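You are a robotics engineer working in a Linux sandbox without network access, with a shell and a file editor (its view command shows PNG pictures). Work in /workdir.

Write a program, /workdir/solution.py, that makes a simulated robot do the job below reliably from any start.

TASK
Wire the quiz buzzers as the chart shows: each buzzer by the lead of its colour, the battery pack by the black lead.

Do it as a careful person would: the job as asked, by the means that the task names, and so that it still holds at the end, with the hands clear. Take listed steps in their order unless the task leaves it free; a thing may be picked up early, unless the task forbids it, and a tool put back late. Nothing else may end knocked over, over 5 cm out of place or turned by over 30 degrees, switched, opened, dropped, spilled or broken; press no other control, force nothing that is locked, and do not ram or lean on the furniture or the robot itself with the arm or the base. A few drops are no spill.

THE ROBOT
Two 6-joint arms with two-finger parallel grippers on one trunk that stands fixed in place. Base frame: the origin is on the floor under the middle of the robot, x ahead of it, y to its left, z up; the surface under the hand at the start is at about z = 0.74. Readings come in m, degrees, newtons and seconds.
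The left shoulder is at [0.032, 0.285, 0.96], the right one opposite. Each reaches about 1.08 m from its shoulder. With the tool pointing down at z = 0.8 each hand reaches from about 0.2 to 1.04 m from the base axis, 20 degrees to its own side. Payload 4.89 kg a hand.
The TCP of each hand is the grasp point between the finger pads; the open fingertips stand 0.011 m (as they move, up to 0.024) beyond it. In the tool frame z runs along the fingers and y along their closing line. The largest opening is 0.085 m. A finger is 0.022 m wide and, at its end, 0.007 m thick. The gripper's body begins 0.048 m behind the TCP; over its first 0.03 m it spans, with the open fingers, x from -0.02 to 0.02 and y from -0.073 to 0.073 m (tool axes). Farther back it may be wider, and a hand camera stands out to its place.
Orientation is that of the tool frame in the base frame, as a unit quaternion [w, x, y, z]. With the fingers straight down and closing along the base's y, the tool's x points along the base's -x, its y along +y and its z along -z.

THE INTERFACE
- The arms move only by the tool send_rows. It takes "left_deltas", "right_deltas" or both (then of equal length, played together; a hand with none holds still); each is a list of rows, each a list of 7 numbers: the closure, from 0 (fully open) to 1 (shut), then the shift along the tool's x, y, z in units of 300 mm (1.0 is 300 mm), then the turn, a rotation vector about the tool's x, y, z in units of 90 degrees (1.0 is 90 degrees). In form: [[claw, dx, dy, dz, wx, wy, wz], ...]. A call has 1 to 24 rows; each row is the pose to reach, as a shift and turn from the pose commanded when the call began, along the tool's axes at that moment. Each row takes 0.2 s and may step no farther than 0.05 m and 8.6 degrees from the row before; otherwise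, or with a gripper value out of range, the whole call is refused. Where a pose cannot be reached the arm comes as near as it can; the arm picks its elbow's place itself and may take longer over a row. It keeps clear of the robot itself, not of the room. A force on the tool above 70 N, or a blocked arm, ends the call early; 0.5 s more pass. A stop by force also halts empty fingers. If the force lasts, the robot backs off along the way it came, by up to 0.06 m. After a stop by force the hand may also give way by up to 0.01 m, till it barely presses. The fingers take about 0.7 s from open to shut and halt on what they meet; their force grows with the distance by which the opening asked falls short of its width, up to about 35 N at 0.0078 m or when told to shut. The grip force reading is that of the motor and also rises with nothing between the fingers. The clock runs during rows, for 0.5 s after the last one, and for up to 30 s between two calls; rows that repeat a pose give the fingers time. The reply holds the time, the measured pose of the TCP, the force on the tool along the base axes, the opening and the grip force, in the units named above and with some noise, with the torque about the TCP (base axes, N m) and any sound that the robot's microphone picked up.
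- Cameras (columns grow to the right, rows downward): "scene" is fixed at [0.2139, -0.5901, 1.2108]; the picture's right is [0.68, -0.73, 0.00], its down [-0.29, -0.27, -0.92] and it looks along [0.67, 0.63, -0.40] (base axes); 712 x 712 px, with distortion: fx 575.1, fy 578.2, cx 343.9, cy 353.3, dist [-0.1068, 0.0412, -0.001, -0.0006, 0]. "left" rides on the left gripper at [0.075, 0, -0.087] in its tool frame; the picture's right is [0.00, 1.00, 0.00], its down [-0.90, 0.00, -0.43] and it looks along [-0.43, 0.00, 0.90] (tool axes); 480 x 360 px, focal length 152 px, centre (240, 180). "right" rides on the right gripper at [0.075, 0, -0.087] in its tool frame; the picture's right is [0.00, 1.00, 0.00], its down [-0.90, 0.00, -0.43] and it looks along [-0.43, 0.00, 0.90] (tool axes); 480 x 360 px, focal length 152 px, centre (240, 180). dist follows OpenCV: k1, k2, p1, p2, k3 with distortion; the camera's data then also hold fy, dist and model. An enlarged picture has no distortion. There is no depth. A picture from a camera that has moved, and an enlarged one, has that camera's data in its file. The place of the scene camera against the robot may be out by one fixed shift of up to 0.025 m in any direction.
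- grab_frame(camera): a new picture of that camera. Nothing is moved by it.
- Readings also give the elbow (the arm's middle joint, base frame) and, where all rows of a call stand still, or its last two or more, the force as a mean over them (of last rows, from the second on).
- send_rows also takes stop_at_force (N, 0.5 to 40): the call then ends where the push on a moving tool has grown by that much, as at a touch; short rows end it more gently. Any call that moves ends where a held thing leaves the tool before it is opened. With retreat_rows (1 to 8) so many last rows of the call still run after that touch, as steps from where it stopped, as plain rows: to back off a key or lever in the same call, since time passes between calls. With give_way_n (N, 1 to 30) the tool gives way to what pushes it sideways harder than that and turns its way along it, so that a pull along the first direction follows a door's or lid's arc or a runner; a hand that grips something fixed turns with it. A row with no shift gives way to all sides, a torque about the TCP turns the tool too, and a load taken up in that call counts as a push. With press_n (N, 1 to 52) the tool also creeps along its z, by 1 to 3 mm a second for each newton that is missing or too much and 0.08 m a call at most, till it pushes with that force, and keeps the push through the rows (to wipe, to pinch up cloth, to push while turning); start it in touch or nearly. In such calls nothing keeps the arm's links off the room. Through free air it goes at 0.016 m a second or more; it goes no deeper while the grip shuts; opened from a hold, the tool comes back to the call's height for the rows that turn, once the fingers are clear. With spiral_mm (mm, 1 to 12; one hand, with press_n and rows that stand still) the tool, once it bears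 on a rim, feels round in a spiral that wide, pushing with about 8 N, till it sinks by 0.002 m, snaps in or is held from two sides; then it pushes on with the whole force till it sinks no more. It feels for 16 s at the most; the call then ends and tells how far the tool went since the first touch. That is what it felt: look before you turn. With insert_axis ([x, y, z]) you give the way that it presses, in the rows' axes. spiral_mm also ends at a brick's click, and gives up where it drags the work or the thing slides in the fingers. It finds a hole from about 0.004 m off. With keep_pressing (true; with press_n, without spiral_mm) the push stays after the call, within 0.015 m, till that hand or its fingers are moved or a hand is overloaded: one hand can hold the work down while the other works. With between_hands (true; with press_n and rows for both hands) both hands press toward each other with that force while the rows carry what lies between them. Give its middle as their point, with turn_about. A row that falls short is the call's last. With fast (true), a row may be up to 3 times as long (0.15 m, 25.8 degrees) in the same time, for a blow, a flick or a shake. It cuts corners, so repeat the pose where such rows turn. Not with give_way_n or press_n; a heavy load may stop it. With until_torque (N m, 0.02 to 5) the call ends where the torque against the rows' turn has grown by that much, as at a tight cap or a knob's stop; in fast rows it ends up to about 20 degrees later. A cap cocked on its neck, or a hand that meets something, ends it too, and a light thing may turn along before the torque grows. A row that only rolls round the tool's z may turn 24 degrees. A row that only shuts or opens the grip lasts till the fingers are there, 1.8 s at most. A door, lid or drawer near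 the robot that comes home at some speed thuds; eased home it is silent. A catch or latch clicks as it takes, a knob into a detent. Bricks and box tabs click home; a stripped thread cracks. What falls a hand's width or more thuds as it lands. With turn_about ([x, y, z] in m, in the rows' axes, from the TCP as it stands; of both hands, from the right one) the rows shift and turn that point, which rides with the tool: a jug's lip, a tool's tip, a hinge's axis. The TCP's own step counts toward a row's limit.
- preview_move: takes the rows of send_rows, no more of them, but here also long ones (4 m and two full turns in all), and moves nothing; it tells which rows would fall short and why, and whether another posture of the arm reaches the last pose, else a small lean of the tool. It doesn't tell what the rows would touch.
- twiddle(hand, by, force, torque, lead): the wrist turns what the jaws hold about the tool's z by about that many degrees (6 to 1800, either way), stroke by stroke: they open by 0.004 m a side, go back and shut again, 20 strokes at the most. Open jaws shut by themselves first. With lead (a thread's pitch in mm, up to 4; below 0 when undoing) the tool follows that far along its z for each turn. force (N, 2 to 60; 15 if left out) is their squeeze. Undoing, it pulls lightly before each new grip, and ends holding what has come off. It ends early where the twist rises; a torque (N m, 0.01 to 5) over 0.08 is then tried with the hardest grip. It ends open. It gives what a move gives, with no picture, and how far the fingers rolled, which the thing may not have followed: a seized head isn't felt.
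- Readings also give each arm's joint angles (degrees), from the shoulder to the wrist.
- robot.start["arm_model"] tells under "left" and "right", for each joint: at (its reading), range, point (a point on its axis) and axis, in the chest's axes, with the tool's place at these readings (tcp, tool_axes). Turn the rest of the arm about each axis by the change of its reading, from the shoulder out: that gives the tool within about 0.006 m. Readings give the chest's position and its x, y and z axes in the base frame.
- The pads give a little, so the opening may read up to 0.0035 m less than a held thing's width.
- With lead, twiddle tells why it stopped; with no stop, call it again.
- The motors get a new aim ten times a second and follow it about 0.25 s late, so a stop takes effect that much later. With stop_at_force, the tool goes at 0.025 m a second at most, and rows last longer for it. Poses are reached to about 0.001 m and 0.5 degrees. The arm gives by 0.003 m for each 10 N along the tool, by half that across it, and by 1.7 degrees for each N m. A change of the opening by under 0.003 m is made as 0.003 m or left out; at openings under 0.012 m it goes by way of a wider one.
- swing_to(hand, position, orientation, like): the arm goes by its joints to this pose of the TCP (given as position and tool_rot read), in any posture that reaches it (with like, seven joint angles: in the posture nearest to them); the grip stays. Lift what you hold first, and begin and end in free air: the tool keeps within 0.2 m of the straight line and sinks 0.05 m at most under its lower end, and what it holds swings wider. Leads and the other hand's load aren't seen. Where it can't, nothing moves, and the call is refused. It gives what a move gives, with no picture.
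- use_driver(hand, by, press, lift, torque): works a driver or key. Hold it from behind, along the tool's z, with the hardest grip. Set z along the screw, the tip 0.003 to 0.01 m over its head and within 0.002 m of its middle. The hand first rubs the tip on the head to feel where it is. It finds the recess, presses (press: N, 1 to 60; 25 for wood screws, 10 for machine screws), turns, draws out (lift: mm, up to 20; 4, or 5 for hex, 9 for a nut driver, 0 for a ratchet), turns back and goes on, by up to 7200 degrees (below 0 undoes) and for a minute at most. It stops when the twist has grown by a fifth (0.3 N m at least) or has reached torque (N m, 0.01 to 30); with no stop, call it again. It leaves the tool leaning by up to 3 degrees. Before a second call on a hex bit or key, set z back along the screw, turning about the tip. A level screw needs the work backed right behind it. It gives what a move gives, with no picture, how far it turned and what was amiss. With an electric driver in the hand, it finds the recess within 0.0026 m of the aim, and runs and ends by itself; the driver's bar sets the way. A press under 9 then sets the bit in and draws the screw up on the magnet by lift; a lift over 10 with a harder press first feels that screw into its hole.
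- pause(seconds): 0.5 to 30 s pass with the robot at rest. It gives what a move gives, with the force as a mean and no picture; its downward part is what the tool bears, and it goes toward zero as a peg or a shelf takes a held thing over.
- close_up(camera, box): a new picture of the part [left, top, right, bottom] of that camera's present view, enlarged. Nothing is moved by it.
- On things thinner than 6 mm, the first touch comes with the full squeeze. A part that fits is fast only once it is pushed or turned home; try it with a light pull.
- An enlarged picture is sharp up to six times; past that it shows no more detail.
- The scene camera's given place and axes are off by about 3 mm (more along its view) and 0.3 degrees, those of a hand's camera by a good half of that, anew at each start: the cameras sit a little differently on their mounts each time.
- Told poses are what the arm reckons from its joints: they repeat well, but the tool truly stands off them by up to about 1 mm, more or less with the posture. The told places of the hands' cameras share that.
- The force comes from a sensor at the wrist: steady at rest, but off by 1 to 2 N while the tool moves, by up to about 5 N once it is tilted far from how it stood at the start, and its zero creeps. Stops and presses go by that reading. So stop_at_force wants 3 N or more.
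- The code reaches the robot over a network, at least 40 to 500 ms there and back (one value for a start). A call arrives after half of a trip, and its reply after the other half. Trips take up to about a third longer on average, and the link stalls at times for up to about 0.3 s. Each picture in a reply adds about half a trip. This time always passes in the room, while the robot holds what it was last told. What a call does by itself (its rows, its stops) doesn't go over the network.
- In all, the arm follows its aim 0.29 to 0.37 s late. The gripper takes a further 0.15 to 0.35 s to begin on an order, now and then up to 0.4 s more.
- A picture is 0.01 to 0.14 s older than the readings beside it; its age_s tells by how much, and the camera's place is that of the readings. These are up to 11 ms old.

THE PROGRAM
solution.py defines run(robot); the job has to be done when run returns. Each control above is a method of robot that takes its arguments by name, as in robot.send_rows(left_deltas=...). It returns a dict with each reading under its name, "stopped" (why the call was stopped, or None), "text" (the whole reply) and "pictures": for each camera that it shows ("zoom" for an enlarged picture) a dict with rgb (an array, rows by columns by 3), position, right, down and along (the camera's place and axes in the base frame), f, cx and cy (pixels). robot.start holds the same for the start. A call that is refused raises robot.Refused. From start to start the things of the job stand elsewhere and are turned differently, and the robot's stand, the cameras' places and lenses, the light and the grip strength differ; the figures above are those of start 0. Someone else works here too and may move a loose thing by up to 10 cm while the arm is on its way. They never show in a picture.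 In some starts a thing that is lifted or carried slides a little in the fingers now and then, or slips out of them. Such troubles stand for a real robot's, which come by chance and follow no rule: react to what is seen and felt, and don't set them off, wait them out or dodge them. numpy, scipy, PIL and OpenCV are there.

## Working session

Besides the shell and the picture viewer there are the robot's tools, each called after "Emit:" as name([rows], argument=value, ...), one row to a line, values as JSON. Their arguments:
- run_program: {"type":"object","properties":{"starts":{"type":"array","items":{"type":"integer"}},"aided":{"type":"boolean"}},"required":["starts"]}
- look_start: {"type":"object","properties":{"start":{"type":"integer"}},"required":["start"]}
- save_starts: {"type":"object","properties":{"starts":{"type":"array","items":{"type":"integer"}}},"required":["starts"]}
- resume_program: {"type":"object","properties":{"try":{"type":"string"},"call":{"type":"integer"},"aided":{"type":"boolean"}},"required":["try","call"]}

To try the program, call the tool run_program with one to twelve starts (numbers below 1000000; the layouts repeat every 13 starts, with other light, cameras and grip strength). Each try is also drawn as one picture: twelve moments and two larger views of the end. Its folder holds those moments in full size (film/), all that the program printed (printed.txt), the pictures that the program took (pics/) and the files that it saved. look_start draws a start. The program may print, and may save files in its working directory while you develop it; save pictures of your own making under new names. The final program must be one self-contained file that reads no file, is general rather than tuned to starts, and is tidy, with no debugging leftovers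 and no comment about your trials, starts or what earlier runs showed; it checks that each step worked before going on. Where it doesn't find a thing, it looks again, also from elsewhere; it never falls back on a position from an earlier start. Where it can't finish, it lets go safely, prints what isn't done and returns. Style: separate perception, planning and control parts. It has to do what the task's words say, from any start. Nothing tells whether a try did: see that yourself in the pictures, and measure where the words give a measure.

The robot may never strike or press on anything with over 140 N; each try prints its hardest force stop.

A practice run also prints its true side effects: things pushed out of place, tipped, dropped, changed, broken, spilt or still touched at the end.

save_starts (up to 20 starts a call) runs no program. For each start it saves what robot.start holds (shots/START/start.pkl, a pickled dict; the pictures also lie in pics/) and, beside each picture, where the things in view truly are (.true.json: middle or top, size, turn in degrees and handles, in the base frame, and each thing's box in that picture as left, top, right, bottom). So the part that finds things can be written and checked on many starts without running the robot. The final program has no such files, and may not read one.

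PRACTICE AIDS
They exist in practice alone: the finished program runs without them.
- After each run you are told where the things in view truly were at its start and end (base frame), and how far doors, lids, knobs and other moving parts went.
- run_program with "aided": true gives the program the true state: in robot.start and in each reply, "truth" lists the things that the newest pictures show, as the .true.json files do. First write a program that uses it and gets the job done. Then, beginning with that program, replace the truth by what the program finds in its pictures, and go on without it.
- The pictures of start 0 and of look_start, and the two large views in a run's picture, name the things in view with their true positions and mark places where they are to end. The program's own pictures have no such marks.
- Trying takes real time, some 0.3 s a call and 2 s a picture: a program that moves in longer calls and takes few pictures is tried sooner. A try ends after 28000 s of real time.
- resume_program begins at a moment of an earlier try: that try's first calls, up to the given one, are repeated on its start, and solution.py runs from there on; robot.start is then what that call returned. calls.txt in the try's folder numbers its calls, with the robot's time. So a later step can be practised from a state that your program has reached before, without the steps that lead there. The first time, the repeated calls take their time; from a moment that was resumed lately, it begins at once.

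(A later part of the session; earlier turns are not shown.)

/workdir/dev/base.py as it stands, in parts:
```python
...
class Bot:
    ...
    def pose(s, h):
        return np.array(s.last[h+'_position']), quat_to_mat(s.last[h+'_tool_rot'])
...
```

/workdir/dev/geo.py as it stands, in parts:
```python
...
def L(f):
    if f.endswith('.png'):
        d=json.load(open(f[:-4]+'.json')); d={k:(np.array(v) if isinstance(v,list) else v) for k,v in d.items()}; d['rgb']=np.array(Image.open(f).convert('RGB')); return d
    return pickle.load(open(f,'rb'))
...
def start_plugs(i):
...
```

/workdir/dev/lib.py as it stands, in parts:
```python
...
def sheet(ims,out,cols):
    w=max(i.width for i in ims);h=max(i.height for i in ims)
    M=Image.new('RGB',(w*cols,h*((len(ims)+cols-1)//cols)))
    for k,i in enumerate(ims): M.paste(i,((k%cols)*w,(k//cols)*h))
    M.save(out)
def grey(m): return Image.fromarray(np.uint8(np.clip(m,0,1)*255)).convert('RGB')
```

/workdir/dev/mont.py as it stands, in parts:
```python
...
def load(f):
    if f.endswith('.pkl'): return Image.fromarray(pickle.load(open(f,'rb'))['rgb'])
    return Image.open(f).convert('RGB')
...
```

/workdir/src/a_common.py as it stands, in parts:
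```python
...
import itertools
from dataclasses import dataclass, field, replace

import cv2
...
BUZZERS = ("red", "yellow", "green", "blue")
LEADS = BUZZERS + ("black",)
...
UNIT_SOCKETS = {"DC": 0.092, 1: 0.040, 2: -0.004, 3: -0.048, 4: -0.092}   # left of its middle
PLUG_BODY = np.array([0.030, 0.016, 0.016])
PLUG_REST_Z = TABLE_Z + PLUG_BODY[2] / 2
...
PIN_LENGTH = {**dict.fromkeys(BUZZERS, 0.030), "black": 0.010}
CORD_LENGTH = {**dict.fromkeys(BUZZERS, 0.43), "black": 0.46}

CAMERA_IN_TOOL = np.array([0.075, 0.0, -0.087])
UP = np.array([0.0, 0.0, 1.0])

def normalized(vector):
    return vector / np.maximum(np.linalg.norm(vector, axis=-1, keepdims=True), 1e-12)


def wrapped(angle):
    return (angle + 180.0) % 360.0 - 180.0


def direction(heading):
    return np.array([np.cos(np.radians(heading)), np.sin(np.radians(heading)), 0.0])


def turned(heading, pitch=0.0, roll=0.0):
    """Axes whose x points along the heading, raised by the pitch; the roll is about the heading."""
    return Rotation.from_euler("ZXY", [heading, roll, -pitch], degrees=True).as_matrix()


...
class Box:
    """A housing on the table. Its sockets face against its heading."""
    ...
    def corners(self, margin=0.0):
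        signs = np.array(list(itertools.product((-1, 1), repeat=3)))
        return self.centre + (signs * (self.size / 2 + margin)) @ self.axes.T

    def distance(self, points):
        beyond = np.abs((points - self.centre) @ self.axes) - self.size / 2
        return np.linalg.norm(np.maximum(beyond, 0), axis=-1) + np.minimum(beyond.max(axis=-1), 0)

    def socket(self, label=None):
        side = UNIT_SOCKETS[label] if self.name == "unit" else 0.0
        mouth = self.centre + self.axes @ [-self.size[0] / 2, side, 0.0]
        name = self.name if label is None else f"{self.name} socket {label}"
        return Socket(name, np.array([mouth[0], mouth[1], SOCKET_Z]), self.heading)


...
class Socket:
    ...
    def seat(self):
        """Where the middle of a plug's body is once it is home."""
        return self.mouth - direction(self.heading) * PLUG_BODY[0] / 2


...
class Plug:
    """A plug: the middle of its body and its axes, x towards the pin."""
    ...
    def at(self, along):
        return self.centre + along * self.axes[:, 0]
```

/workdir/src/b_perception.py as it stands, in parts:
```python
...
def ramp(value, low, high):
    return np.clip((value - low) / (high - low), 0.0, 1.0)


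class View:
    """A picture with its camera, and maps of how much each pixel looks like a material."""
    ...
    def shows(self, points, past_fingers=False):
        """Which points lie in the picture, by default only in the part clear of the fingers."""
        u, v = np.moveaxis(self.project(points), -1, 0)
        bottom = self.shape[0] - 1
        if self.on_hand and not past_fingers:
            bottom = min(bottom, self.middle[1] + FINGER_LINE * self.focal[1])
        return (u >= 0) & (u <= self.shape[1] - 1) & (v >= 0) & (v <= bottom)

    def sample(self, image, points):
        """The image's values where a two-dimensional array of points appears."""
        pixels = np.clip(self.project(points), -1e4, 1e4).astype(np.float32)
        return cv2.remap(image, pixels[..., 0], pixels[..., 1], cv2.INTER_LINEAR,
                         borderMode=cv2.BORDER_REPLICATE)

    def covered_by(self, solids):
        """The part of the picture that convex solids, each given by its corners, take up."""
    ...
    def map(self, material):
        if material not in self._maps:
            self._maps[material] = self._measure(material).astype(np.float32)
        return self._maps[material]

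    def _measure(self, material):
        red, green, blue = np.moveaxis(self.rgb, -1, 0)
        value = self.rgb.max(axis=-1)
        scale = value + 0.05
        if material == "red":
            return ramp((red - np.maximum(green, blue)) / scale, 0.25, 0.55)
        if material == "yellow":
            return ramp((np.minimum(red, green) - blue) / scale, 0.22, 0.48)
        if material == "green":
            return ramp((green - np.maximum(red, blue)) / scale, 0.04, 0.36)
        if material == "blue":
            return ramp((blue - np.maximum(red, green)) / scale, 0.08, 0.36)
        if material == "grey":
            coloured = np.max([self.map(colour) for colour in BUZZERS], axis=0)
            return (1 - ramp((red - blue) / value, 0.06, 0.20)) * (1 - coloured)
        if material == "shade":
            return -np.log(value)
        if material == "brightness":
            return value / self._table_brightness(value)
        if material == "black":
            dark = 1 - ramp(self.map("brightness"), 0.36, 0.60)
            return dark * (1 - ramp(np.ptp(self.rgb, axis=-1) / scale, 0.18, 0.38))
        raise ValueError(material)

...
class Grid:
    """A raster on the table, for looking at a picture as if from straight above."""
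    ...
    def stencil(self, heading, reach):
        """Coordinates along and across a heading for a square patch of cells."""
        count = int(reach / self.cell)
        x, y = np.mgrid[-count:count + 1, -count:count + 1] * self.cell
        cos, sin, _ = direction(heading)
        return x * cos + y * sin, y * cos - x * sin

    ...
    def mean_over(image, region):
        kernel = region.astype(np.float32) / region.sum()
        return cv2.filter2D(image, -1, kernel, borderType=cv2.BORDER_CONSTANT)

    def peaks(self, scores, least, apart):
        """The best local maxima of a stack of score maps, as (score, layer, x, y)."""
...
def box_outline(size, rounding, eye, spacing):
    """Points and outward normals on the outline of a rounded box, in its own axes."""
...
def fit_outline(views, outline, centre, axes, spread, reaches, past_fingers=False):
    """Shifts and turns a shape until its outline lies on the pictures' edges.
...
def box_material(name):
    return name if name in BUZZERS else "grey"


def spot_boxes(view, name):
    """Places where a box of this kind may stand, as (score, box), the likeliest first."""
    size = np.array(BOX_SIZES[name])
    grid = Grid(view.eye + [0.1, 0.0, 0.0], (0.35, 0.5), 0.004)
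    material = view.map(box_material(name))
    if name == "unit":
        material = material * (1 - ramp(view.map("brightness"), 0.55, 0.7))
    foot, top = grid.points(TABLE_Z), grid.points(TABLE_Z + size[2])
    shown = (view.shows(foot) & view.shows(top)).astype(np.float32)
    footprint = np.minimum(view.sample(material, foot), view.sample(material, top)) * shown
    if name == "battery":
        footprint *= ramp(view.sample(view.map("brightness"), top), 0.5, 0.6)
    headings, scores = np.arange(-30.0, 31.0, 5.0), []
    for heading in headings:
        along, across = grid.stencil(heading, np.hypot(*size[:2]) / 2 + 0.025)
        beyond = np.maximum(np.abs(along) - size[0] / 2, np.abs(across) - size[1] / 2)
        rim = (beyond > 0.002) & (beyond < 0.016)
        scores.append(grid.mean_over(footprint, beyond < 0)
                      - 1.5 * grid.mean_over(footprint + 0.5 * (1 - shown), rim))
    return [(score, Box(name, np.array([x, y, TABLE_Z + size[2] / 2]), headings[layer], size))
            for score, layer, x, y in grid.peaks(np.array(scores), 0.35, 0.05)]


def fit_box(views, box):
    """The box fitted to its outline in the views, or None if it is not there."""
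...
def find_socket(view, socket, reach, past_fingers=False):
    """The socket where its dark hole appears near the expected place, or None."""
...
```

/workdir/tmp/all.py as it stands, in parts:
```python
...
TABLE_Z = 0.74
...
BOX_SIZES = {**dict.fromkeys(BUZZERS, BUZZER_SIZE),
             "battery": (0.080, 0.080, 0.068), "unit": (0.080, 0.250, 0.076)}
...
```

```bash
cd /workdir && python3 - <<'E'
import re
p='src/b_perception.py'
s=open(p).read()
s=s.replace('''        if material == "grey":
            coloured = np.max([self.map(colour) for colour in BUZZERS], axis=0)
            return (1 - ramp((red - blue) / value, 0.06, 0.20)) * (1 - coloured)
''','''        if material == "coloured":
            return np.max([self.map(colour) for colour in BUZZERS], axis=0)
        if material == "grey":
            neutral = 1 - ramp((red - blue) / value, 0.06, 0.20)
            dim = 1 - ramp(self.map("brightness"), 0.45, 0.85)
            return np.maximum(neutral, dim) * (1 - self.map("coloured"))
        if material == "slate":
            return (1 - ramp(self.map("brightness"), 0.42, 0.72)) * (1 - self.map("coloured"))
''')
s=s.replace('''    return name if name in BUZZERS else "grey"
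''','''    return {"battery": "grey", "unit": "slate"}.get(name, name)
''')
s=s.replace('''    if name == "unit":
        material = material * (1 - ramp(view.map("brightness"), 0.55, 0.7))
''','')
open(p,'w').write(s)
E
cat > src/c_plugs.py <<'E'
# -- Plugs and cords --------------------------------------------------------------------

def lookalikes(colour, boxes, plugged):
    """Corners of the fixed things that could be taken for a loose plug of this colour."""
    solids = [part.corners(0.004) for box in boxes.values()
              if colour in (box.name, "black") for part in box.parts()]
    return solids + [plug.box().corners(0.005) for plug in plugged if plug.colour == colour]


def tail_evidence(view, plug):
    """How much the plug's ends look as they should: a pin in front, a cord behind."""
    def strip(material, start, end, width):
        along, across = np.meshgrid(np.linspace(start, end, 8), np.linspace(-width, width, 17))
        points = plug.centre + np.dstack([along, across]) @ plug.axes[:, :2].T
        return view.sample(view.map(material), points)

    def as_tail(sign):
        cord = strip(plug.colour, sign * 0.030, sign * 0.042, 0.013).max(axis=0).mean()
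        if plug.colour == "black":
            return cord + strip("black", sign * 0.020, sign * 0.028, 0.002).mean()
        relief = strip("slate", sign * 0.020, sign * 0.024, 0.002).mean()
        pin = strip("grey", sign * 0.029, sign * 0.042, 0.002).mean()
        return cord + 0.5 * relief - pin

    return as_tail(-1) - as_tail(1)


def facing_right_way(views, plug):
    if sum(tail_evidence(view, plug) for view in views) >= 0:
        return plug
    return replace(plug, axes=plug.axes * [-1, -1, 1])


def spot_plugs(view, colour, ignored, around, half_size, height=PLUG_REST_Z):
    """Plugs of this colour that lie level at about this height, as (score, plug), best first."""
    grid = Grid(around, half_size, 0.0015)
    material = view.map(colour) * (1 - view.covered_by(ignored))
    foot, top = (grid.points(height + sign * 0.006) for sign in (-1, 1))
    footprint = np.minimum(view.sample(material, foot), view.sample(material, top))
    footprint *= view.shows(foot) & view.shows(top)
    headings, scores = np.arange(0.0, 180.0, 15.0), []
    for heading in headings:
        along, across = grid.stencil(heading, 0.027)
        beyond = np.maximum(np.abs(along) - PLUG_BODY[0] / 2, np.abs(across) - PLUG_BODY[1] / 2)
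        scores.append(grid.mean_over(footprint, beyond < -0.001)
                      - 1.2 * grid.mean_over(footprint, (beyond > 0.002) & (beyond < 0.008)))
    return [(score, facing_right_way([view], Plug(colour, np.array([x, y, height]),
                                                  turned(headings[layer]))))
            for score, layer, x, y in grid.peaks(np.array(scores), 0.42, 0.014)]


def fit_plug(views, plug, spread, reaches, past_fingers=False):
    """The plug fitted to its outline in the views, and the share of it that each view shows."""
    def outline(eye):
        return [(plug.colour, *box_outline(PLUG_BODY, 0.002, eye, 0.001))]

    centre, axes, support = fit_outline(views, outline, plug.centre, plug.axes, spread, reaches,
                                        past_fingers)
    return replace(plug, centre=centre, axes=axes), support


E
python3 - <<'E'
p='/workdir/src/a_common.py'
s=open(p).read()
s=s.replace('''    def socket(self, label=None):''','''    def parts(self):
        """The housing with what stands out from it: screw tabs, and a dome or the lamps."""
        def part(offset, size):
            return Box(self.name, self.centre + self.axes @ offset, self.heading, np.array(size))

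        depth, width, height = self.size
        parts = [self, part([0, 0, 0.003 - height / 2], [0.020, width + 0.026, 0.006])]
        if self.name in BUZZERS:
            parts += [part([0, 0, height / 2 + 0.004], [0.058, 0.058, 0.008]),
                      part([0, 0, height / 2 + 0.012], [0.044, 0.044, 0.024])]
        if self.name == "unit":
            parts.append(part([0.010, -0.026, height / 2 + 0.008], [0.020, 0.154, 0.016]))
        return parts

    def socket(self, label=None):''')
s+='''
    def box(self):
        return Box(self.colour, self.centre, self.heading, PLUG_BODY)


'''
s=s.replace('''        return self.centre + along * self.axes[:, 0]


    def box''','''        return self.centre + along * self.axes[:, 0]

    def box''')
open(p,'w').write(s)
E
tail -12 src/a_common.py
cat > tmp/t1.py <<'E'
import sys,time; sys.path.insert(0,'/workdir/dev')
from lib import *
for i in range(1,13):
    D=f'runs/006_start{i}/'; t=time.time()
    tl=View(L(D+'L_over.pkl')).table_colour; tr=View(L(D+'R_over.pkl')).table_colour
    V=lambda n: View(L(D+n+'.pkl'),tl if n[0]=='L' else tr)
    s=f'{i}'; boxes={}
    for name,sv,vs in (('red','L_over',('L_over2','L_front2')),('yellow','L_over',('L_over2','L_front2')),('battery','L_over',('L_over2','L_front2')),('green','R_over',('R_over2','R_front2')),('blue','R_over',('R_over2','R_front2')),('unit','R_over',('L_unit2','L_over'))):
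        c=spot_boxes(V(sv),name)
        if not c: s+=f' {name} none'; continue
        b=fit_box([V(n) for n in vs],c[0][1])
        if b is None: s+=f' {name} nofit'; continue
        boxes[name]=b
        so=[find_socket(V('L_unit2' if name=='unit' else vs[-1]),b.socket(l),0.008) for l in (UNIT_SOCKETS if name=='unit' else [None])]
        off=[None if q is None else round(((q.mouth-b.socket(l).mouth)@b.axes)[1]*1000,1).item() for q,l in zip(so,UNIT_SOCKETS)]
        if name in('battery','unit'): s+=f' |{name[:3]} {c[0][0]:.2f} {len(c)} {b.heading:.1f} {off}'
    T=start_plugs(i)
    for col in LEADS:
        s+=f' {col}:'
        for n in (['L_over'] if col in('red','black') else ['R_over']):
            v=V(n)
            for sc,p in spot_plugs(v,col,lookalikes(col,boxes,[]),v.eye+[0.04,0,0],(0.2,0.36)):
                p,sup=fit_plug([v],p,[.005,.005,0,0,0,15],[.004,.003,.002])
                m=[(np.linalg.norm(p.centre-c),wrapped(p.heading-h)) for cc,c,h in T if cc==col]
                d,a=min(m) if m else (1,0)
                s+=f' {sc:.2f}'+(f'({d*1000:.0f},{a:.0f},e{tail_evidence(v,p):.1f})' if d>0.005 or abs(a)>8 or tail_evidence(v,p)<0.4 else '')+(f'@{p.centre[:2].round(2)}' if d>0.02 else '')
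    print(s,'%.1f'%(time.time()-t))
E
python3 tmp/t1.py
```

```text
    def tail(self):
        return self.at(-PLUG_BODY[0] / 2 - RELIEF_LENGTH)

    def at(self, along):
        return self.centre + along * self.axes[:, 0]



    def box(self):
        return Box(self.colour, self.centre, self.heading, PLUG_BODY)


1 |bat 0.41 1 0.4 [0.9] unit none red: 0.76(3,6,e0.2) 0.74(2,5,e0.4) yellow: 0.88 0.88 green: 0.92 0.91 blue: 0.76(5,-180,e-0.0) 0.75(3,-10,e0.3) black: 0.72(3,12,e0.0) 0.52(4,0,e0.0) 0.44(207,3,e1.9)@[0.89 0.16] 0.42(356,-67,e0.1)@[0.97 0.03] 4.2
2 |bat 0.70 1 1.1 [0.6] unit none red: 0.83 0.83 yellow: 0.88 0.85 green: 0.84(0,3,e0.1) 0.80(1,10,e-0.0) blue: 0.73(1,-4,e0.3) 0.70(2,-2,e0.1) black: 0.79(2,8,e0.2) 0.63(3,-4,e0.1) 0.47(220,-2,e1.9)@[0.88 0.16] 0.45(393,-3,e0.9)@[ 0.93 -0.01] 0.45(368,-72,e0.1)@[0.97 0.03] 3.8
3 |bat 0.77 1 0.1 [-0.4] unit none red: 0.92 0.92 yellow: 0.85 0.84(3,-2,e0.3) green: 0.86(4,-5,e0.3) 0.83(3,-11,e0.1) blue: 0.73(4,-169,e-0.2) 0.73(3,-176,e0.1) black: 0.81(3,3,e0.0) 0.72 0.51(202,23,e2.0)@[0.89 0.17] 0.49(361,-58,e0.2)@[0.97 0.03] 0.46(374,14,e1.3)@[ 0.93 -0.  ] 4.0
4 |bat 0.75 1 0.6 [0.5] unit none red: 0.88 0.86 yellow: 0.87 0.85 green: 0.81(4,-6,e0.2) 0.78(4,-1,e0.4) blue: 0.73(3,-12,e0.1) 0.70(4,-13,e0.1) black: 0.83(1,1,e0.4) 0.68(1,-8,e0.2) 0.49(235,-7,e2.0)@[0.88 0.16] 0.48(382,-82,e0.3)@[0.97 0.03] 0.46(408,-9,e0.9)@[ 0.93 -0.  ] 4.1
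5 |bat 0.72 1 0.7 [1.4] unit none red: 0.82(4,-9,e0.1) 0.81(4,-6,e0.3) yellow: 0.90 0.88(57,5,e1.0)@[ 0.8  -0.07] green: 0.90 0.84(4,10,e0.5) blue: 0.83(4,7,e-0.3) 0.73(4,-171,e-0.1) black: 0.73(2,14,e0.1) 0.72(4,-3,e0.1) 0.51(196,-24,e2.0)@[0.89 0.16] 0.46(337,-93,e-0.1)@[0.97 0.03] 0.46(366,-26,e0.8)@[ 0.93 -0.01] 3.9
6 |bat 0.79 1 0.5 [0.7] unit none red: 0.87 0.86 yellow: 0.87 0.87 green: 0.83 0.82(2,-10,e0.1) blue: 0.75(1,-13,e-0.0) 0.73(2,-176,e0.2) black: 0.81(1,176,e0.1) 0.73(2,-19,e0.2) 0.50(240,-10,e2.0)@[0.89 0.16] 0.50(402,-82,e-0.0)@[0.98 0.03] 0.49(415,-13,e1.0)@[ 0.93 -0.01] 3.5
7 |bat 0.84 2 0.1 [1.4] unit none red: 0.87 0.84 yellow: 0.90 0.87 green: 0.91 0.90(5,-1,e0.6) blue: 0.78(6,-176,e0.0) 0.77(6,-0,e0.1) black: 0.83(3,-7,e0.2) 0.80 0.50(208,-21,e2.0)@[0.88 0.16] 0.49(348,71,e0.0)@[0.97 0.03] 0.48(380,-24,e0.8)@[ 0.93 -0.01] 3.5
8 |bat 0.81 1 0.8 [1.3] unit none red: 0.72(6,-11,e0.0) 0.70(2,-11,e0.0) yellow: 0.85 0.83 green: 0.81(1,9,e0.1) 0.81(1,-6,e0.3) blue: 0.70(2,-9,e0.2) 0.67(1,166,e-0.0) black: 0.74(4,2,e0.1) 0.67(4,-13,e0.0) 0.49(220,-87,e1.6)@[0.88 0.16] 0.43(389,-17,e0.8)@[ 0.93 -0.  ] 0.43(363,-97,e0.1)@[0.97 0.04] 3.5
9 |bat 0.81 1 0.7 [1.2] unit none red: 0.86 0.86 yellow: 0.88 0.87 green: 0.88(1,-5,e0.1) 0.88(2,1,e0.4) blue: 0.80(1,-11,e0.3) 0.79(1,-13,e0.1) black: 0.82(2,-6,e0.2) 0.75(2,6,e0.3) 0.50(192,-12,e2.0)@[0.89 0.17] 0.48(344,-84,e-0.0)@[0.97 0.03] 0.48(365,-16,e1.0)@[ 0.93 -0.  ] 3.5
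10 |bat 0.66 1 0.6 [0.1] unit none red: 0.85 0.82(89,-2,e0.5)@[0.95 0.23] yellow: 0.88 0.87 green: 0.88(0,-7,e0.3) 0.86 blue: 0.82(3,-2,e0.2) 0.80(4,-10,e0.2) black: 0.73(3,-10,e0.1) 0.67(4,13,e0.0) 0.51(246,-96,e1.6)@[0.88 0.16] 0.45(370,-99,e0.0)@[0.97 0.03] 0.44(401,-29,e1.1)@[ 0.93 -0.  ] 3.5
11 |bat 0.81 2 0.6 [0.9] unit none red: 0.83 0.82 yellow: 0.88 0.87 green: 0.92 0.90 blue: 0.83(2,9,e0.1) 0.82 black: 0.81(3,-2,e0.4) 0.69(3,-18,e-0.0) 0.51(109,-23,e2.0)@[0.89 0.17] 0.46(272,-23,e0.9)@[ 0.93 -0.  ] 0.46(240,-94,e0.1)@[0.97 0.03] 4.0
12 |bat 0.81 1 0.5 [-0.6] unit none red: 0.87 0.87 yellow: 0.88 0.87 green: 0.81(3,-10,e0.2) 0.81(3,9,e0.1) blue: 0.79(4,-8,e0.4) 0.78 black: 0.80(2,0,e0.2) 0.64(2,-3,e0.0) 0.50(134,-99,e1.6)@[0.88 0.16] 0.50(239,61,e0.1)@[0.97 0.04] 0.47(279,-30,e1.2)@[ 0.92 -0.  ] 4.0
```

```bash
cd /workdir && python3 - <<'E'
p='/workdir/src/a_common.py'
s=open(p).read()
s=s.replace("\n\n\n\n    def box","\n\n    def box")
open(p,'w').write(s)
E
cat > tmp/t2.py <<'E'
import sys; sys.path.insert(0,'/workdir/dev')
from lib import *
ims=[]
for i in (4,1):
  D=f'runs/006_start{i}/'
  v=View(L(D+'R_over.pkl'))
  ims+= [grey(v.map('slate')),grey(v.map('brightness')/1.5)]
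  v=View(L(D+'L_unit2.pkl'),View(L(D+'L_over.pkl')).table_colour); ims+=[grey(v.map('slate'))]
sheet([i.resize((400,300)) for i in ims],'tmp/a.png',3)
E
python3 tmp/t2.py
```

```text
(no output)
```

View /workdir/tmp/a.png

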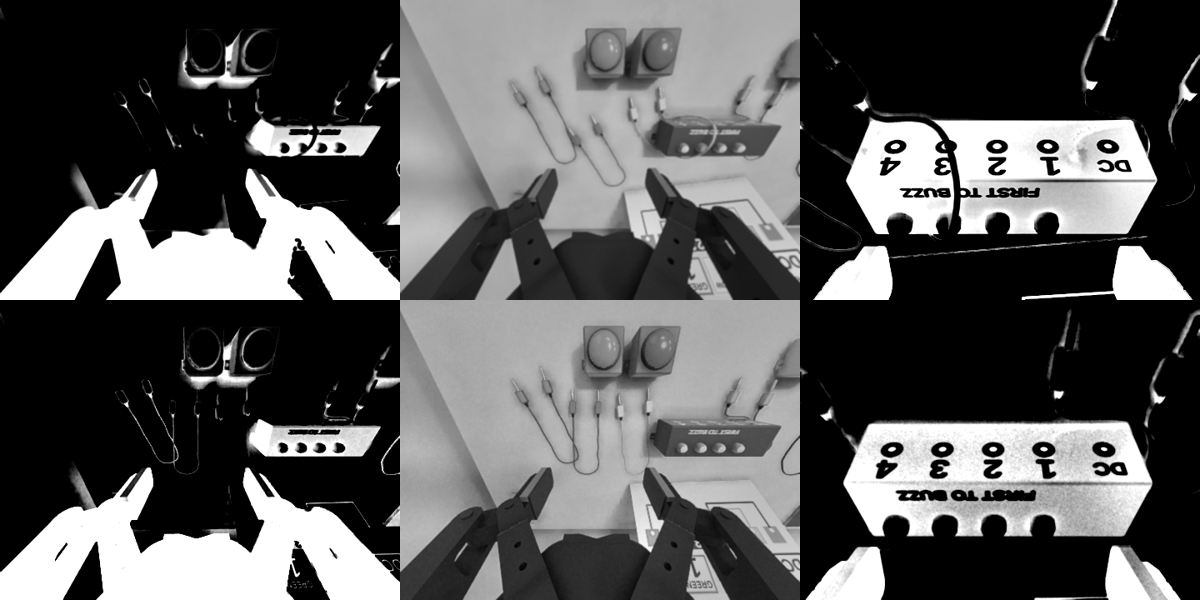

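```bash
cd /workdir && python3 - <<'E'
p='src/b_perception.py'
s=open(p).read()
s=s.replace('''            neutral = 1 - ramp((red - blue) / value, 0.06, 0.20)
            dim = 1 - ramp(self.map("brightness"), 0.45, 0.85)
            return np.maximum(neutral, dim) * (1 - self.map("coloured"))
''','''            dim = 1 - ramp(self.map("brightness"), 0.45, 0.85)
            return np.maximum(self.map("neutral"), dim * (1 - self.map("coloured")))
        if material == "neutral":
            return (1 - ramp((red - blue) / value, 0.06, 0.20)) * (1 - self.map("coloured"))
''')
a=s.index('def spot_boxes'); b=s.index('    headings, scores = np.arange(-30.0')
s=s[:a]+'''def spot_boxes(view, name):
    """Places where a box of this kind may stand, as (score, box), the likeliest first."""
    size = np.array(BOX_SIZES[name])
    grid = Grid(view.eye + [0.1, 0.0, 0.0], (0.35, 0.5), 0.004)
    foot, top = grid.points(TABLE_Z), grid.points(TABLE_Z + size[2])
    shown = (view.shows(foot) & view.shows(top)).astype(np.float32)
    material = view.map(box_material(name))
    lid = material
    if name == "battery":
        brightness = view.map("brightness")
        lid = view.map("neutral") * ramp(brightness, 0.5, 0.6) * (1 - ramp(brightness, 0.9, 0.97))
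    if name == "unit":
        lid = material * view.map("neutral")
    footprint = shown * np.minimum(ndimage.grey_closing(view.sample(material, foot), 7),
                                   ndimage.grey_closing(view.sample(lid, top), 7))
'''+s[b:]
s=s.replace("- 1.5 * grid.mean_over(footprint + 0.5 * (1 - shown), rim))","- 1.2 * grid.mean_over(footprint + 0.5 * (1 - shown), rim))")
open(p,'w').write(s)
E
python3 tmp/t1.py | sed 's/ red:.*black//' | cut -c1-150
python3 - <<'E'
import sys,pickle; sys.path.insert(0,'/workdir/dev')
from lib import *
for i in (0,1,2,3,7):
    s=pickle.load(open(f'/workdir/shots/{i}/start.pkl','rb'))
    for h in ('left','right'):
        p=s['pictures'][h]; print(i,h,np.array(p['position'])-s[h+'_position'],np.array(p['along']),p['f'],p['cx'],p['cy'],p['rgb'].shape,[k for k in p if k not in 'position along right down f cx cy rgb'])
E
```

```text
1 |bat 0.93 2 0.4 [0.9] |uni 0.51 1 -0.0 [0.2, 0.2, 0.3, 0.4, 0.4]: 0.72(3,12,e0.0) 0.52(4,0,e0.0) 5.5
2 |bat 0.97 2 1.1 [0.6] |uni 0.46 1 -0.0 [-0.1, 0.1, 0.2, 0.3, 0.5]: 0.79(2,8,e0.2) 0.63(3,-4,e0.1) 4.8
3 |bat 0.97 2 0.1 [-0.4] |uni 0.43 1 -0.3 [0.1, 0.1, 0.1, 0.2, 0.3]: 0.81(3,3,e0.0) 0.72 3.5
4 |bat 0.98 2 0.6 [0.5] |uni 0.49 1 0.5 [0.4, 0.6, 0.5, -1.7, 0.5]: 0.83(1,1,e0.4) 0.68(1,-8,e0.2) 3.6
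5 |bat 0.90 1 0.7 [1.4] |uni 0.45 1 -0.1 [-0.1, -0.1, -0.2, -0.2, -0.2]: 0.73(2,14,e0.1) 0.72(4,-3,e0.1) 3.6
6 |bat 0.97 2 0.5 [0.7] |uni 0.49 1 0.4 [1.7, 1.4, 1.1, 0.7, 0.4]: 0.81(1,176,e0.1) 0.73(2,-19,e0.2) 3.7
7 |bat 0.99 2 0.1 [1.4] |uni 0.46 1 -0.1 [1.6, 0.6, -0.3, -1.1, -1.8]: 0.83(3,-7,e0.2) 0.80 4.3
8 |bat 0.97 2 0.8 [1.3] |uni 0.48 1 0.0 [0.3, 0.5, 0.5, 0.5, 0.4]: 0.74(4,2,e0.1) 0.67(4,-13,e0.0) 4.2
9 |bat 0.99 2 0.7 [1.2] |uni 0.44 1 0.2 [0.9, 0.6, 0.3, 0.1, -0.3]: 0.82(2,-6,e0.2) 0.75(2,6,e0.3) 3.8
10 |bat 0.95 1 0.6 [0.1] |uni 0.43 1 -0.2 [0.2, 0.5, 0.8, 1.0, 1.3]: 0.73(3,-10,e0.1) 0.67(4,13,e0.0) 3.2
11 |bat 0.99 2 0.6 [0.9] |uni 0.50 1 0.1 [0.8, 0.4, -0.1, -0.1, -0.6]: 0.81(3,-2,e0.4) 0.69(3,-18,e-0.0) 3.9
12 |bat 0.96 1 0.5 [-0.6] |uni 0.38 1 -0.2 [-0.8, -0.1, 0.4, 0.8, 1.2]: 0.80(2,0,e0.2) 0.64(2,-3,e0.0) 4.6
0 left [-0.0746  0.0008  0.0876] [ 0.4303  0.0006 -0.9027] 152.3 240.0 180.0 (360, 480, 3) ['age_s']
0 right [-0.0748  0.0024  0.086 ] [ 0.4307  0.0008 -0.9025] 152.3 240.0 180.0 (360, 480, 3) ['age_s']
1 left [-0.0748 -0.0005  0.0883] [ 0.4293 -0.0009 -0.9031] 152.3 240.0 180.0 (360, 480, 3) ['age_s']
1 right [-0.0734 -0.0011  0.086 ] [ 0.4307  0.0009 -0.9025] 152.3 240.0 180.0 (360, 480, 3) ['age_s']
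2 left [-0.0755  0.      0.0877] [ 0.4301  0.0005 -0.9028] 152.3 240.0 180.0 (360, 480, 3) ['age_s']
2 right [-0.0757 -0.0012  0.0865] [ 0.43    0.0008 -0.9028] 152.3 240.0 180.0 (360, 480, 3) ['age_s']
3 left [-0.0748 -0.0007  0.0878] [ 0.4294  0.0005 -0.9032] 152.3 240.0 180.0 (360, 480, 3) ['age_s']
3 right [-0.0737 -0.0012  0.0862] [ 0.4289 -0.0002 -0.9034] 152.3 240.0 180.0 (360, 480, 3) ['age_s']
7 left [-0.0746  0.      0.0874] [ 0.4314  0.0008 -0.9022] 152.3 240.0 180.0 (360, 480, 3) ['age_s']
7 right [-0.0735  0.0005  0.0864] [ 0.4303  0.0008 -0.9027] 152.3 240.0 180.0 (360, 480, 3) ['age_s']
```

```bash
cd /workdir && cat >> src/c_plugs.py <<'E'
def crossing(rays):
    """The point nearest to all rays, each given as (origin, unit direction)."""
    across = [np.eye(3) - np.outer(along, along) for _, along in rays]
    return np.linalg.solve(sum(across), sum(a @ origin for a, (origin, _) in zip(across, rays)))


def measure_plug(views, guess, ignored):
    """The plug near the guess, from two views of it, or None if they do not agree on one."""
    sightings = []
    for view in views:
        found = spot_plugs(view, guess.colour, ignored, guess.centre, (0.07, 0.07), guess.centre[2])
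        sightings.append([(view.eye, normalized(plug.centre - view.eye), plug) for _, plug in found])
    pairs = []
    for pair in itertools.product(*sightings):
        centre = crossing([sighting[:2] for sighting in pair])
        miss = np.linalg.norm(np.cross(centre - pair[0][0], pair[0][1]))
        if miss < 0.003 and TABLE_Z - 0.01 < centre[2] < TABLE_Z + 0.11:
            pairs.append(replace(pair[0][2], centre=centre))
    if not pairs:
        return None
    plug = min(pairs, key=lambda other: np.linalg.norm(other.centre - guess.centre))
    reaches = [0.004, 0.003, 0.002, 0.002, 0.0015, 0.0015]
    plug, support = fit_plug(views, plug, [0.005, 0.005, 0.008, 5, 15, 15], reaches)
    if plug.centre[2] < PLUG_REST_Z + 0.0035 and abs(plug.pitch) < 8:
        level = replace(plug, centre=np.r_[plug.centre[:2], PLUG_REST_Z], axes=turned(plug.heading))
        plug, _ = fit_plug(views, level, [0.003, 0.003, 0, 0, 0, 8], reaches[2:])
    return facing_right_way(views, plug) if support.mean() > 0.4 else None


def cord_cover(views, plug, points):
    """For points near a plug: how much of the views shows a cord there, from 0 to 1."""
    cover = []
    for view in views:
        own = view.covered_by([plug.box().corners(0.0015)])
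        cords = np.maximum(view.map("coloured"), view.map("black"))
        cover.append(np.where(view.sample(own, points) > 0, np.inf, view.sample(cords, points)))
    return np.nan_to_num(np.min(cover, axis=0), posinf=0.0)


E
cat > src/d_planning.py <<'E'
# ======================================================================================
# Planning
#
# A pose of the tool is an array: x, y, z, heading, pitch, roll. At heading 0 the camera is
# on the robot's side of the fingers; a pitch tips the fingers away from the camera.
# ======================================================================================

TRAVEL_Z = TABLE_Z + 0.135
FLIP = np.array([-1.0, 1.0, -1.0])


def tool_axes(pose):
    return turned(*pose[3:]) * FLIP


def pose_of(position, axes):
    heading, roll, pitch = Rotation.from_matrix(axes * FLIP).as_euler("ZXY", degrees=True)
    return np.r_[position, heading, -pitch, roll]


def shifted(pose, shift):
    return np.r_[pose[:3] + shift, pose[3:]]


def backed_off(pose, distance):
    return shifted(pose, -distance * tool_axes(pose)[:, 2])


def at_travel_height(pose):
    return np.r_[pose[:2], max(pose[2], TRAVEL_Z), pose[3:]]


def camera_pose(eye, heading=0.0, pitch=0.0):
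    """The tool's pose that brings its camera to this place."""
    return np.r_[eye - (turned(heading, pitch) * FLIP) @ CAMERA_IN_TOOL, heading, pitch, 0.0]


def in_tool(plug, pose):
    axes = tool_axes(pose)
    return replace(plug, centre=(plug.centre - pose[:3]) @ axes, axes=axes.T @ plug.axes)


def in_room(held, pose):
    axes = tool_axes(pose)
    return replace(held, centre=pose[:3] + axes @ held.centre, axes=axes @ held.axes)


def placing(held, centre, heading):
    """The tool's pose that brings a held plug, level, to this place."""
    axes = turned(heading) @ held.axes.T
    return pose_of(centre - axes @ held.centre, axes)


def facing(held, socket, gap=None):
    """The tool's pose with the held plug home in the socket, or with its tip a gap away."""
    back = 0.0 if gap is None else gap + PIN_LENGTH[held.colour]
    return placing(held, socket.seat() - back * direction(socket.heading), socket.heading)


# -- What an arm can reach --------------------------------------------------------------

class Arm:
    """The kinematics of one arm, from the robot's own description of it."""

    def __init__(self, model, chest_position, chest_axes):
        chest = np.array(chest_axes)
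        moving = [i for i, (low, high) in enumerate(model["range"]) if high > low]
        self.points = np.array(model["point"])[moving] @ chest + chest_position
        self.spindles = normalized(np.array(model["axis"])[moving] @ chest)
        self.rest = np.array(model["at"])[moving]
        self.limits = np.array(model["range"])[moving] + np.outer([3, 3, 14, 3, 3, 3], [1, -1])
        self.tcp = np.array(model["tcp"]) @ chest + chest_position
        self.axes = (np.array(model["tool_axes"]) @ chest).T

    def _forward(self, angles):
        turn, shift, pivots, spindles = np.eye(3), np.zeros(3), [], []
        for point, spindle, change in zip(self.points, self.spindles, angles - self.rest):
            pivots.append(turn @ point + shift)
            spindles.append(turn @ spindle)
            spin = cv2.Rodrigues(spindles[-1] * np.radians(change))[0]
            turn, shift = spin @ turn, spin @ (shift - pivots[-1]) + pivots[-1]
        return turn @ self.tcp + shift, turn @ self.axes, np.array(pivots), np.array(spindles)

    def _solve(self, pose):
        """Whether the pose is in reach, and the tool's heading there with the wrist unturned."""
        goal, angles = tool_axes(pose), np.append(self.rest[:-1], 0.0)
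        for _ in range(25):
            tcp, axes, pivots, spindles = self._forward(angles)
            error = np.r_[pose[:3] - tcp, 0.3 * np.cross(axes[:, 2], goal[:, 2])]
            if np.abs(error).max() < 1e-4:
                break
            tilts = spindles - np.outer(spindles @ axes[:, 2], axes[:, 2])
            slopes = np.hstack([np.cross(spindles, tcp - pivots), 0.3 * tilts])[:-1].T
            step = np.degrees(np.linalg.solve(slopes.T @ slopes + 1e-4 * np.eye(5), slopes.T @ error))
            angles[:-1] += step / max(1.0, np.abs(step).max() / 25)
            angles[:-1] = np.clip(angles[:-1], *self.limits[:-1].T)
        wrist = np.degrees(np.arctan2(np.cross(axes[:, 0], goal[:, 0]) @ spindles[-1],
                                      axes[:, 0] @ goal[:, 0]))
        reached = np.abs(error).max() < 5e-4 and self.limits[-1, 0] < wrist < self.limits[-1, 1]
        return reached, pose_of(tcp, axes)[3]

    def reaches(self, *poses):
        return all(self._solve(pose)[0] for pose in poses)

    def unwound(self, pose):
        """The pose with its heading counted the way round that the wrist has to turn."""
        neutral = self._solve(pose)[1]
        return np.r_[pose[:3], neutral + wrapped(pose[3] - neutral), pose[4:]]


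# -- Grasps -----------------------------------------------------------------------------

def fingertip_depth(opening):
    """How far the fingertips stand beyond the TCP; they advance as they close."""
    return np.sqrt(0.0575 ** 2 - (opening / 2 - 0.0057) ** 2) - 0.033


@lru_cache(maxsize=None)
def gripper_points(opening):
    """Points on the outside of the gripper and its camera, in tool axes."""
    inner = opening / 2
    # Height above the fingertips, half width, and how far the finger stands out.
    profile = np.array([(0.000, 0.0110, inner + 0.0075), (0.033, 0.0110, inner + 0.0085),
                        (0.038, 0.0195, inner + 0.0200), (0.045, 0.0195, inner + 0.0310),
                        (0.056, 0.0195, inner + 0.0340), (0.090, 0.0195, 0.066),
                        (0.102, 0.0375, 0.068), (0.140, 0.0375, 0.050)])
    points = []
    for height in np.union1d(profile[:, 0], np.arange(0, 0.11, 0.005)):
        half, outer = (np.interp(height, profile[:, 0], profile[:, k]) for k in (1, 2))
        rim = [(x, y) for x in (-half, half) for y in np.linspace(inner, outer, 4)] + [(0, outer)]
        points += [(x, side * y, fingertip_depth(opening) - height) for x, y in rim for side in (-1, 1)]
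    camera = CAMERA_IN_TOOL + 0.021 * np.array(list(itertools.product((-1, 0, 1), repeat=3)))
    return np.vstack([points, camera])


def clearance(pose, opening, obstacles):
    points = pose[:3] + gripper_points(opening) @ tool_axes(pose).T
    return min((box.distance(points).min() for box in obstacles
                if box.distance(pose[:3]) < 0.16), default=1.0)


@dataclass
class Grasp:
    pose: np.ndarray
    opening: float
    held: Plug      # the plug as it will sit in the fingers, in tool axes


def grasp_styles():
    """Ways to take a plug, as (cost, pitch, offset, roll, twist, opening), the best first.

    Tipping the fingers towards the pin and holding the body behind its middle keeps the
    knuckles off the housing when the plug goes home.
    """
    styles = itertools.product((10, 3, 18, -5, -15, -25, 26), (0.004, 0.0, 0.008, 0.011, -0.004),
                               (0, -7, 7, -14, 14, -22, 22), (0, -9, 9), (0.034, 0.028, 0.023))
    return sorted((abs(pitch - 10) / 16 + abs(offset - 0.004) / 0.007 + abs(roll) / 7
                   + abs(twist) / 6 + (0.034 - opening) / 0.012, pitch, offset, roll, twist, opening)
                  for pitch, offset, roll, twist, opening in styles
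                  if opening > 0.025 or not twist)


def grasp_on(plug, pitch, offset, roll, twist, opening, above_table):
    """The grasp as deep as the table allows, or None if the pads would get too little of the plug."""
    axes = plug.axes @ turned(twist, pitch, roll) * FLIP
    depth = fingertip_depth(PLUG_BODY[1])
    position = plug.at(-offset) - (depth - 0.010) * axes[:, 2]
    lowest = min((position + gripper_points(width) @ axes.T)[:, 2].min()
                 for width in (opening, PLUG_BODY[1]))
    lift = max(TABLE_Z + above_table - lowest, 0.0) / -axes[2, 2]
    if lift > 0.0105:
        return None
    position = position - lift * axes[:, 2]
    centre = (plug.centre - position) @ axes * [1, 0, 1]
    return Grasp(pose_of(position, axes), opening,
                 replace(plug, centre=centre, axes=(turned(0, pitch) * FLIP).T))


def landing_points(grasp):
    """The patches of table that the fingers come down on and sweep as they close."""
    along, out = np.meshgrid(np.linspace(-0.012, 0.012, 13),
                             np.linspace(PLUG_BODY[1] / 2, grasp.opening / 2 + 0.009, 10))
    local = np.vstack([np.dstack([along, side * out, np.full_like(out, 0.022)]) for side in (-1, 1)])
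    points = grasp.pose[:3] + local @ tool_axes(grasp.pose).T
    points[..., 2] = TABLE_Z + 0.003
    return points


def approach(grasp):
    """The pose at travel height from which the fingers come down along their own axis."""
    rise = (TRAVEL_Z - grasp.pose[2]) / -tool_axes(grasp.pose)[2, 2]
    return at_travel_height(backed_off(grasp.pose, max(rise, 0.04)))


def choose_grasp(arm, plug, fixtures, loose, cords_at, socket=None):
    """The best grasp of the plug that is free and in reach; with a socket, one that can plug it in."""
    best, best_cost = None, np.inf
    for cost, *style in grasp_styles():
        if cost >= best_cost:
            break
        grasp = grasp_on(plug, *style, above_table=0.002)
        if grasp is None or clearance(grasp.pose, grasp.opening, fixtures) < 0.002:
            continue
        covered = cords_at(landing_points(grasp)).mean()
        if covered > 0.02:
            grasp = grasp_on(plug, *style, above_table=0.0058)
            cost += 0.8 + 3 * covered
        if grasp is None or cost >= best_cost:
            continue
        room = min(clearance(backed_off(grasp.pose, back), grasp.opening, fixtures + loose)
                   for back in (0.0, 0.012, 0.025, 0.04, 0.06))
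        cost += 2 * (1 - ramp(room, 0.002, 0.005))
        if room < 0.002 or cost >= best_cost:
            continue
        if socket is not None:
            home = facing(grasp.held, socket)
            if clearance(home, RELEASE_OPENING, fixtures) < 0.002 or not arm.reaches(home):
                continue
        if arm.reaches(grasp.pose, approach(grasp)):
            best, best_cost = grasp, cost
    return best


# -- Routes -----------------------------------------------------------------------------

def route(start, goal, boxes, margin=0.03):
    """The shortest way in plan that keeps a trailing cord beside the housings, not over them."""
    def room(points):
        flat = np.column_stack([points, np.full(len(points), TABLE_Z + 0.01)])
        return np.min([box.distance(flat) for box in boxes], axis=0)

    nodes = np.vstack([start[:2], goal[:2]] + [box.corners(margin)[::2, :2] for box in boxes])
    nodes = nodes[(np.arange(len(nodes)) < 2) | (room(nodes) > 0.9 * margin)]
    costs = np.zeros((len(nodes), len(nodes)))
    for i, j in itertools.combinations(range(len(nodes)), 2):
        crowded = 1 - ramp(room(np.linspace(nodes[i], nodes[j], 60)), 0.0, 0.8 * margin)
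        costs[i, j] = (np.linalg.norm(nodes[i] - nodes[j]) + 1e-6) * (1 + 20 * crowded.mean())
    _, before = dijkstra(costs, directed=False, indices=1, return_predecessors=True)
    way = [0]
    while way[-1] != 1:
        way.append(before[way[-1]])
    return list(nodes[way])


def carrying_poses(start, goal, boxes, anchor):
    """Poses at travel height from start to goal, turning on the way.

    A lead that is already plugged in at its other end is led past that socket, so that it
    comes to lie on the short side of the housings.
    """
    stops = [start, goal]
    if anchor is not None:
        stops.insert(1, anchor.mouth - 0.11 * direction(anchor.heading))
    way = [start[:2]] + [point for leg in zip(stops, stops[1:]) for point in route(*leg, boxes)[1:]]
    covered = np.cumsum(np.linalg.norm(np.diff(way, axis=0), axis=1))
    return [np.r_[point, TRAVEL_Z, start[3:] + (goal[3:] - start[3:]) * share]
            for point, share in zip(way[1:], (covered + 1e-6) / (covered[-1] + 1e-6))]


E
python3 - <<'E'
p='/workdir/src/a_common.py'
s=open(p).read()
s=s.replace("from dataclasses import dataclass, field, replace\n","from dataclasses import dataclass, replace\nfrom functools import lru_cache\n")
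s=s.replace('''CORD_LENGTH = {**dict.fromkeys(BUZZERS, 0.43), "black": 0.46}
''','')
s=s.replace("UP = np.array","RELEASE_OPENING = 0.026\nUP = np.array")
open(p,'w').write(s)
E
cat > tmp/t2.py <<'E'
import sys,pickle,time; sys.path.insert(0,'/workdir/dev')
from lib import *
for i in range(1,13):
    s=pickle.load(open(f'shots/{i}/start.pkl','rb'))
    arms={h:Arm(s['arm_model'][h],s['chest position'],s['chest axes']) for h in ('left','right')}
    D=f'runs/006_start{i}/'
    tl=View(L(D+'L_over.pkl')).table_colour; tr=View(L(D+'R_over.pkl')).table_colour
    V=lambda n: View(L(D+n+'.pkl'),tl if n[0]=='L' else tr)
    boxes={}
    for name,sv,vs in (('red','L_over',('L_over2','L_front2')),('yellow','L_over',('L_over2','L_front2')),('battery','L_over',('L_over2','L_front2')),('green','R_over',('R_over2','R_front2')),('blue','R_over',('R_over2','R_front2')),('unit','R_over',('L_unit2','L_over'))):
        boxes[name]=fit_box([V(n) for n in vs],spot_boxes(V(sv),name)[0][1])
    pickle.dump({k:(b.centre,b.heading,b.size) for k,b in boxes.items()},open(f'tmp/boxes{i}.pkl','wb'))
    fx=[p for b in boxes.values() for p in b.parts()]
    T=[Plug(c,p,turned(h)) for c,p,h in start_plugs(i)]
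    out=f'{i}'; t=time.time()
    for p in sorted(T,key=lambda p:p.colour):
        so=boxes['unit'].socket({'red':2,'yellow':4,'green':1,'blue':3,'black':'DC'}[p.colour])
        h='left' if p.centre[1]>0.05 else 'right'
        g=choose_grasp(arms[h],p,fx,[q.box() for q in T if q is not p],lambda P:np.zeros(P.shape[:2]),so)
        if g is None: out+=f' {p.colour}:NONE{p.centre[:2].round(2)}h{p.heading:.0f}'
        elif abs(g.pose[4]-10)+abs(g.pose[5])+abs(wrapped(g.pose[3]-p.heading))>1 or g.opening<0.03: out+=f' {p.colour}:p{g.pose[4]:.0f},r{g.pose[5]:.0f},t{wrapped(g.pose[3]-p.heading):.0f},w{g.opening*1000:.0f}'
    print(out,'%.1f'%(time.time()-t))
print(g)
E
python3 tmp/t2.py
```

```text
1 black:p10,r7,t0,w34 green:p10,r0,t-9,w34 green:p10,r0,t-9,w34 red:p10,r0,t9,w34 red:p-5,r0,t0,w34 yellow:p-5,r-0,t-9,w34 yellow:p10,r0,t9,w34 6.1
2 black:p10,r0,t-9,w34 green:p10,r-7,t-9,w34 green:p10,r0,t-9,w34 red:p3,r14,t0,w34 yellow:p-5,r0,t0,w34 yellow:p3,r0,t0,w34 5.3
3 green:p10,r0,t9,w34 red:p10,r0,t9,w34 red:p3,r0,t0,w34 yellow:p3,r-14,t0,w34 yellow:p3,r0,t0,w34 2.3
4 black:p10,r0,t-9,w34 green:p10,r7,t0,w34 green:NONE[ 0.92 -0.31]h-152 red:p10,r-7,t9,w34 red:p3,r0,t9,w34 yellow:p3,r-14,t0,w34 yellow:p3,r0,t0,w34 17.3
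5 blue:NONE[ 0.73 -0.29]h176 blue:p10,r0,t9,w34 green:p10,r7,t0,w34 red:p3,r0,t0,w34 yellow:p10,r-7,t0,w34 1.7
6 black:p10,r7,t0,w34 black:p10,r0,t9,w34 green:NONE[ 0.91 -0.24]h-174 green:NONE[ 0.92 -0.31]h-174 red:p10,r7,t0,w23 yellow:NONE[ 0.83 -0.06]h-143 yellow:NONE[ 0.88 -0.12]h-143 23.1
7 black:p10,r-7,t0,w34 blue:p10,r-7,t0,w34 green:p10,r0,t-9,w34 green:p10,r0,t-9,w34 red:p3,r14,t0,w34 yellow:p10,r-7,t0,w28 2.5
8 black:p10,r0,t9,w34 green:NONE[ 0.86 -0.16]h-168 green:p10,r7,t9,w34 red:p-5,r0,t-9,w34 red:p-5,r14,t-9,w34 yellow:NONE[ 0.84 -0.02]h151 33.5
9 black:p10,r0,t-9,w34 green:p10,r0,t-9,w34 green:p10,r0,t-9,w34 red:p-5,r0,t0,w34 yellow:p10,r-7,t0,w34 2.6
10 black:p-5,r0,t0,w34 blue:p10,r0,t0,w28 red:p-5,r0,t0,w34 yellow:p10,r-14,t0,w23 2.4
11 black:p3,r0,t0,w34 blue:p10,r0,t-9,w34 blue:p10,r0,t9,w34 red:p-5,r0,t0,w34 yellow:p-5,r7,t0,w34 yellow:p10,r0,t-9,w34 3.6
12 black:p-5,r0,t0,w34 blue:p10,r-7,t0,w34 red:p10,r0,t-9,w34 red:NONE[0.85 0.21]h176 yellow:NONE[ 0.84 -0.1 ]h-174 yellow:p10,r0,t-9,w34 13.9
Grasp(pose=array([  0.8534,  -0.1747,   0.768 , 177.    ,  10.    ,   0.    ]), opening=0.034, held=Plug(colour='yellow', centre=array([-0.0039,  0.    ,  0.021 ]), axes=array([[-0.9848, -0.    , -0.1736],
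       [-0.    ,  1.    ,  0.    ],
       [ 0.1736,  0.    , -0.9848]])))
```

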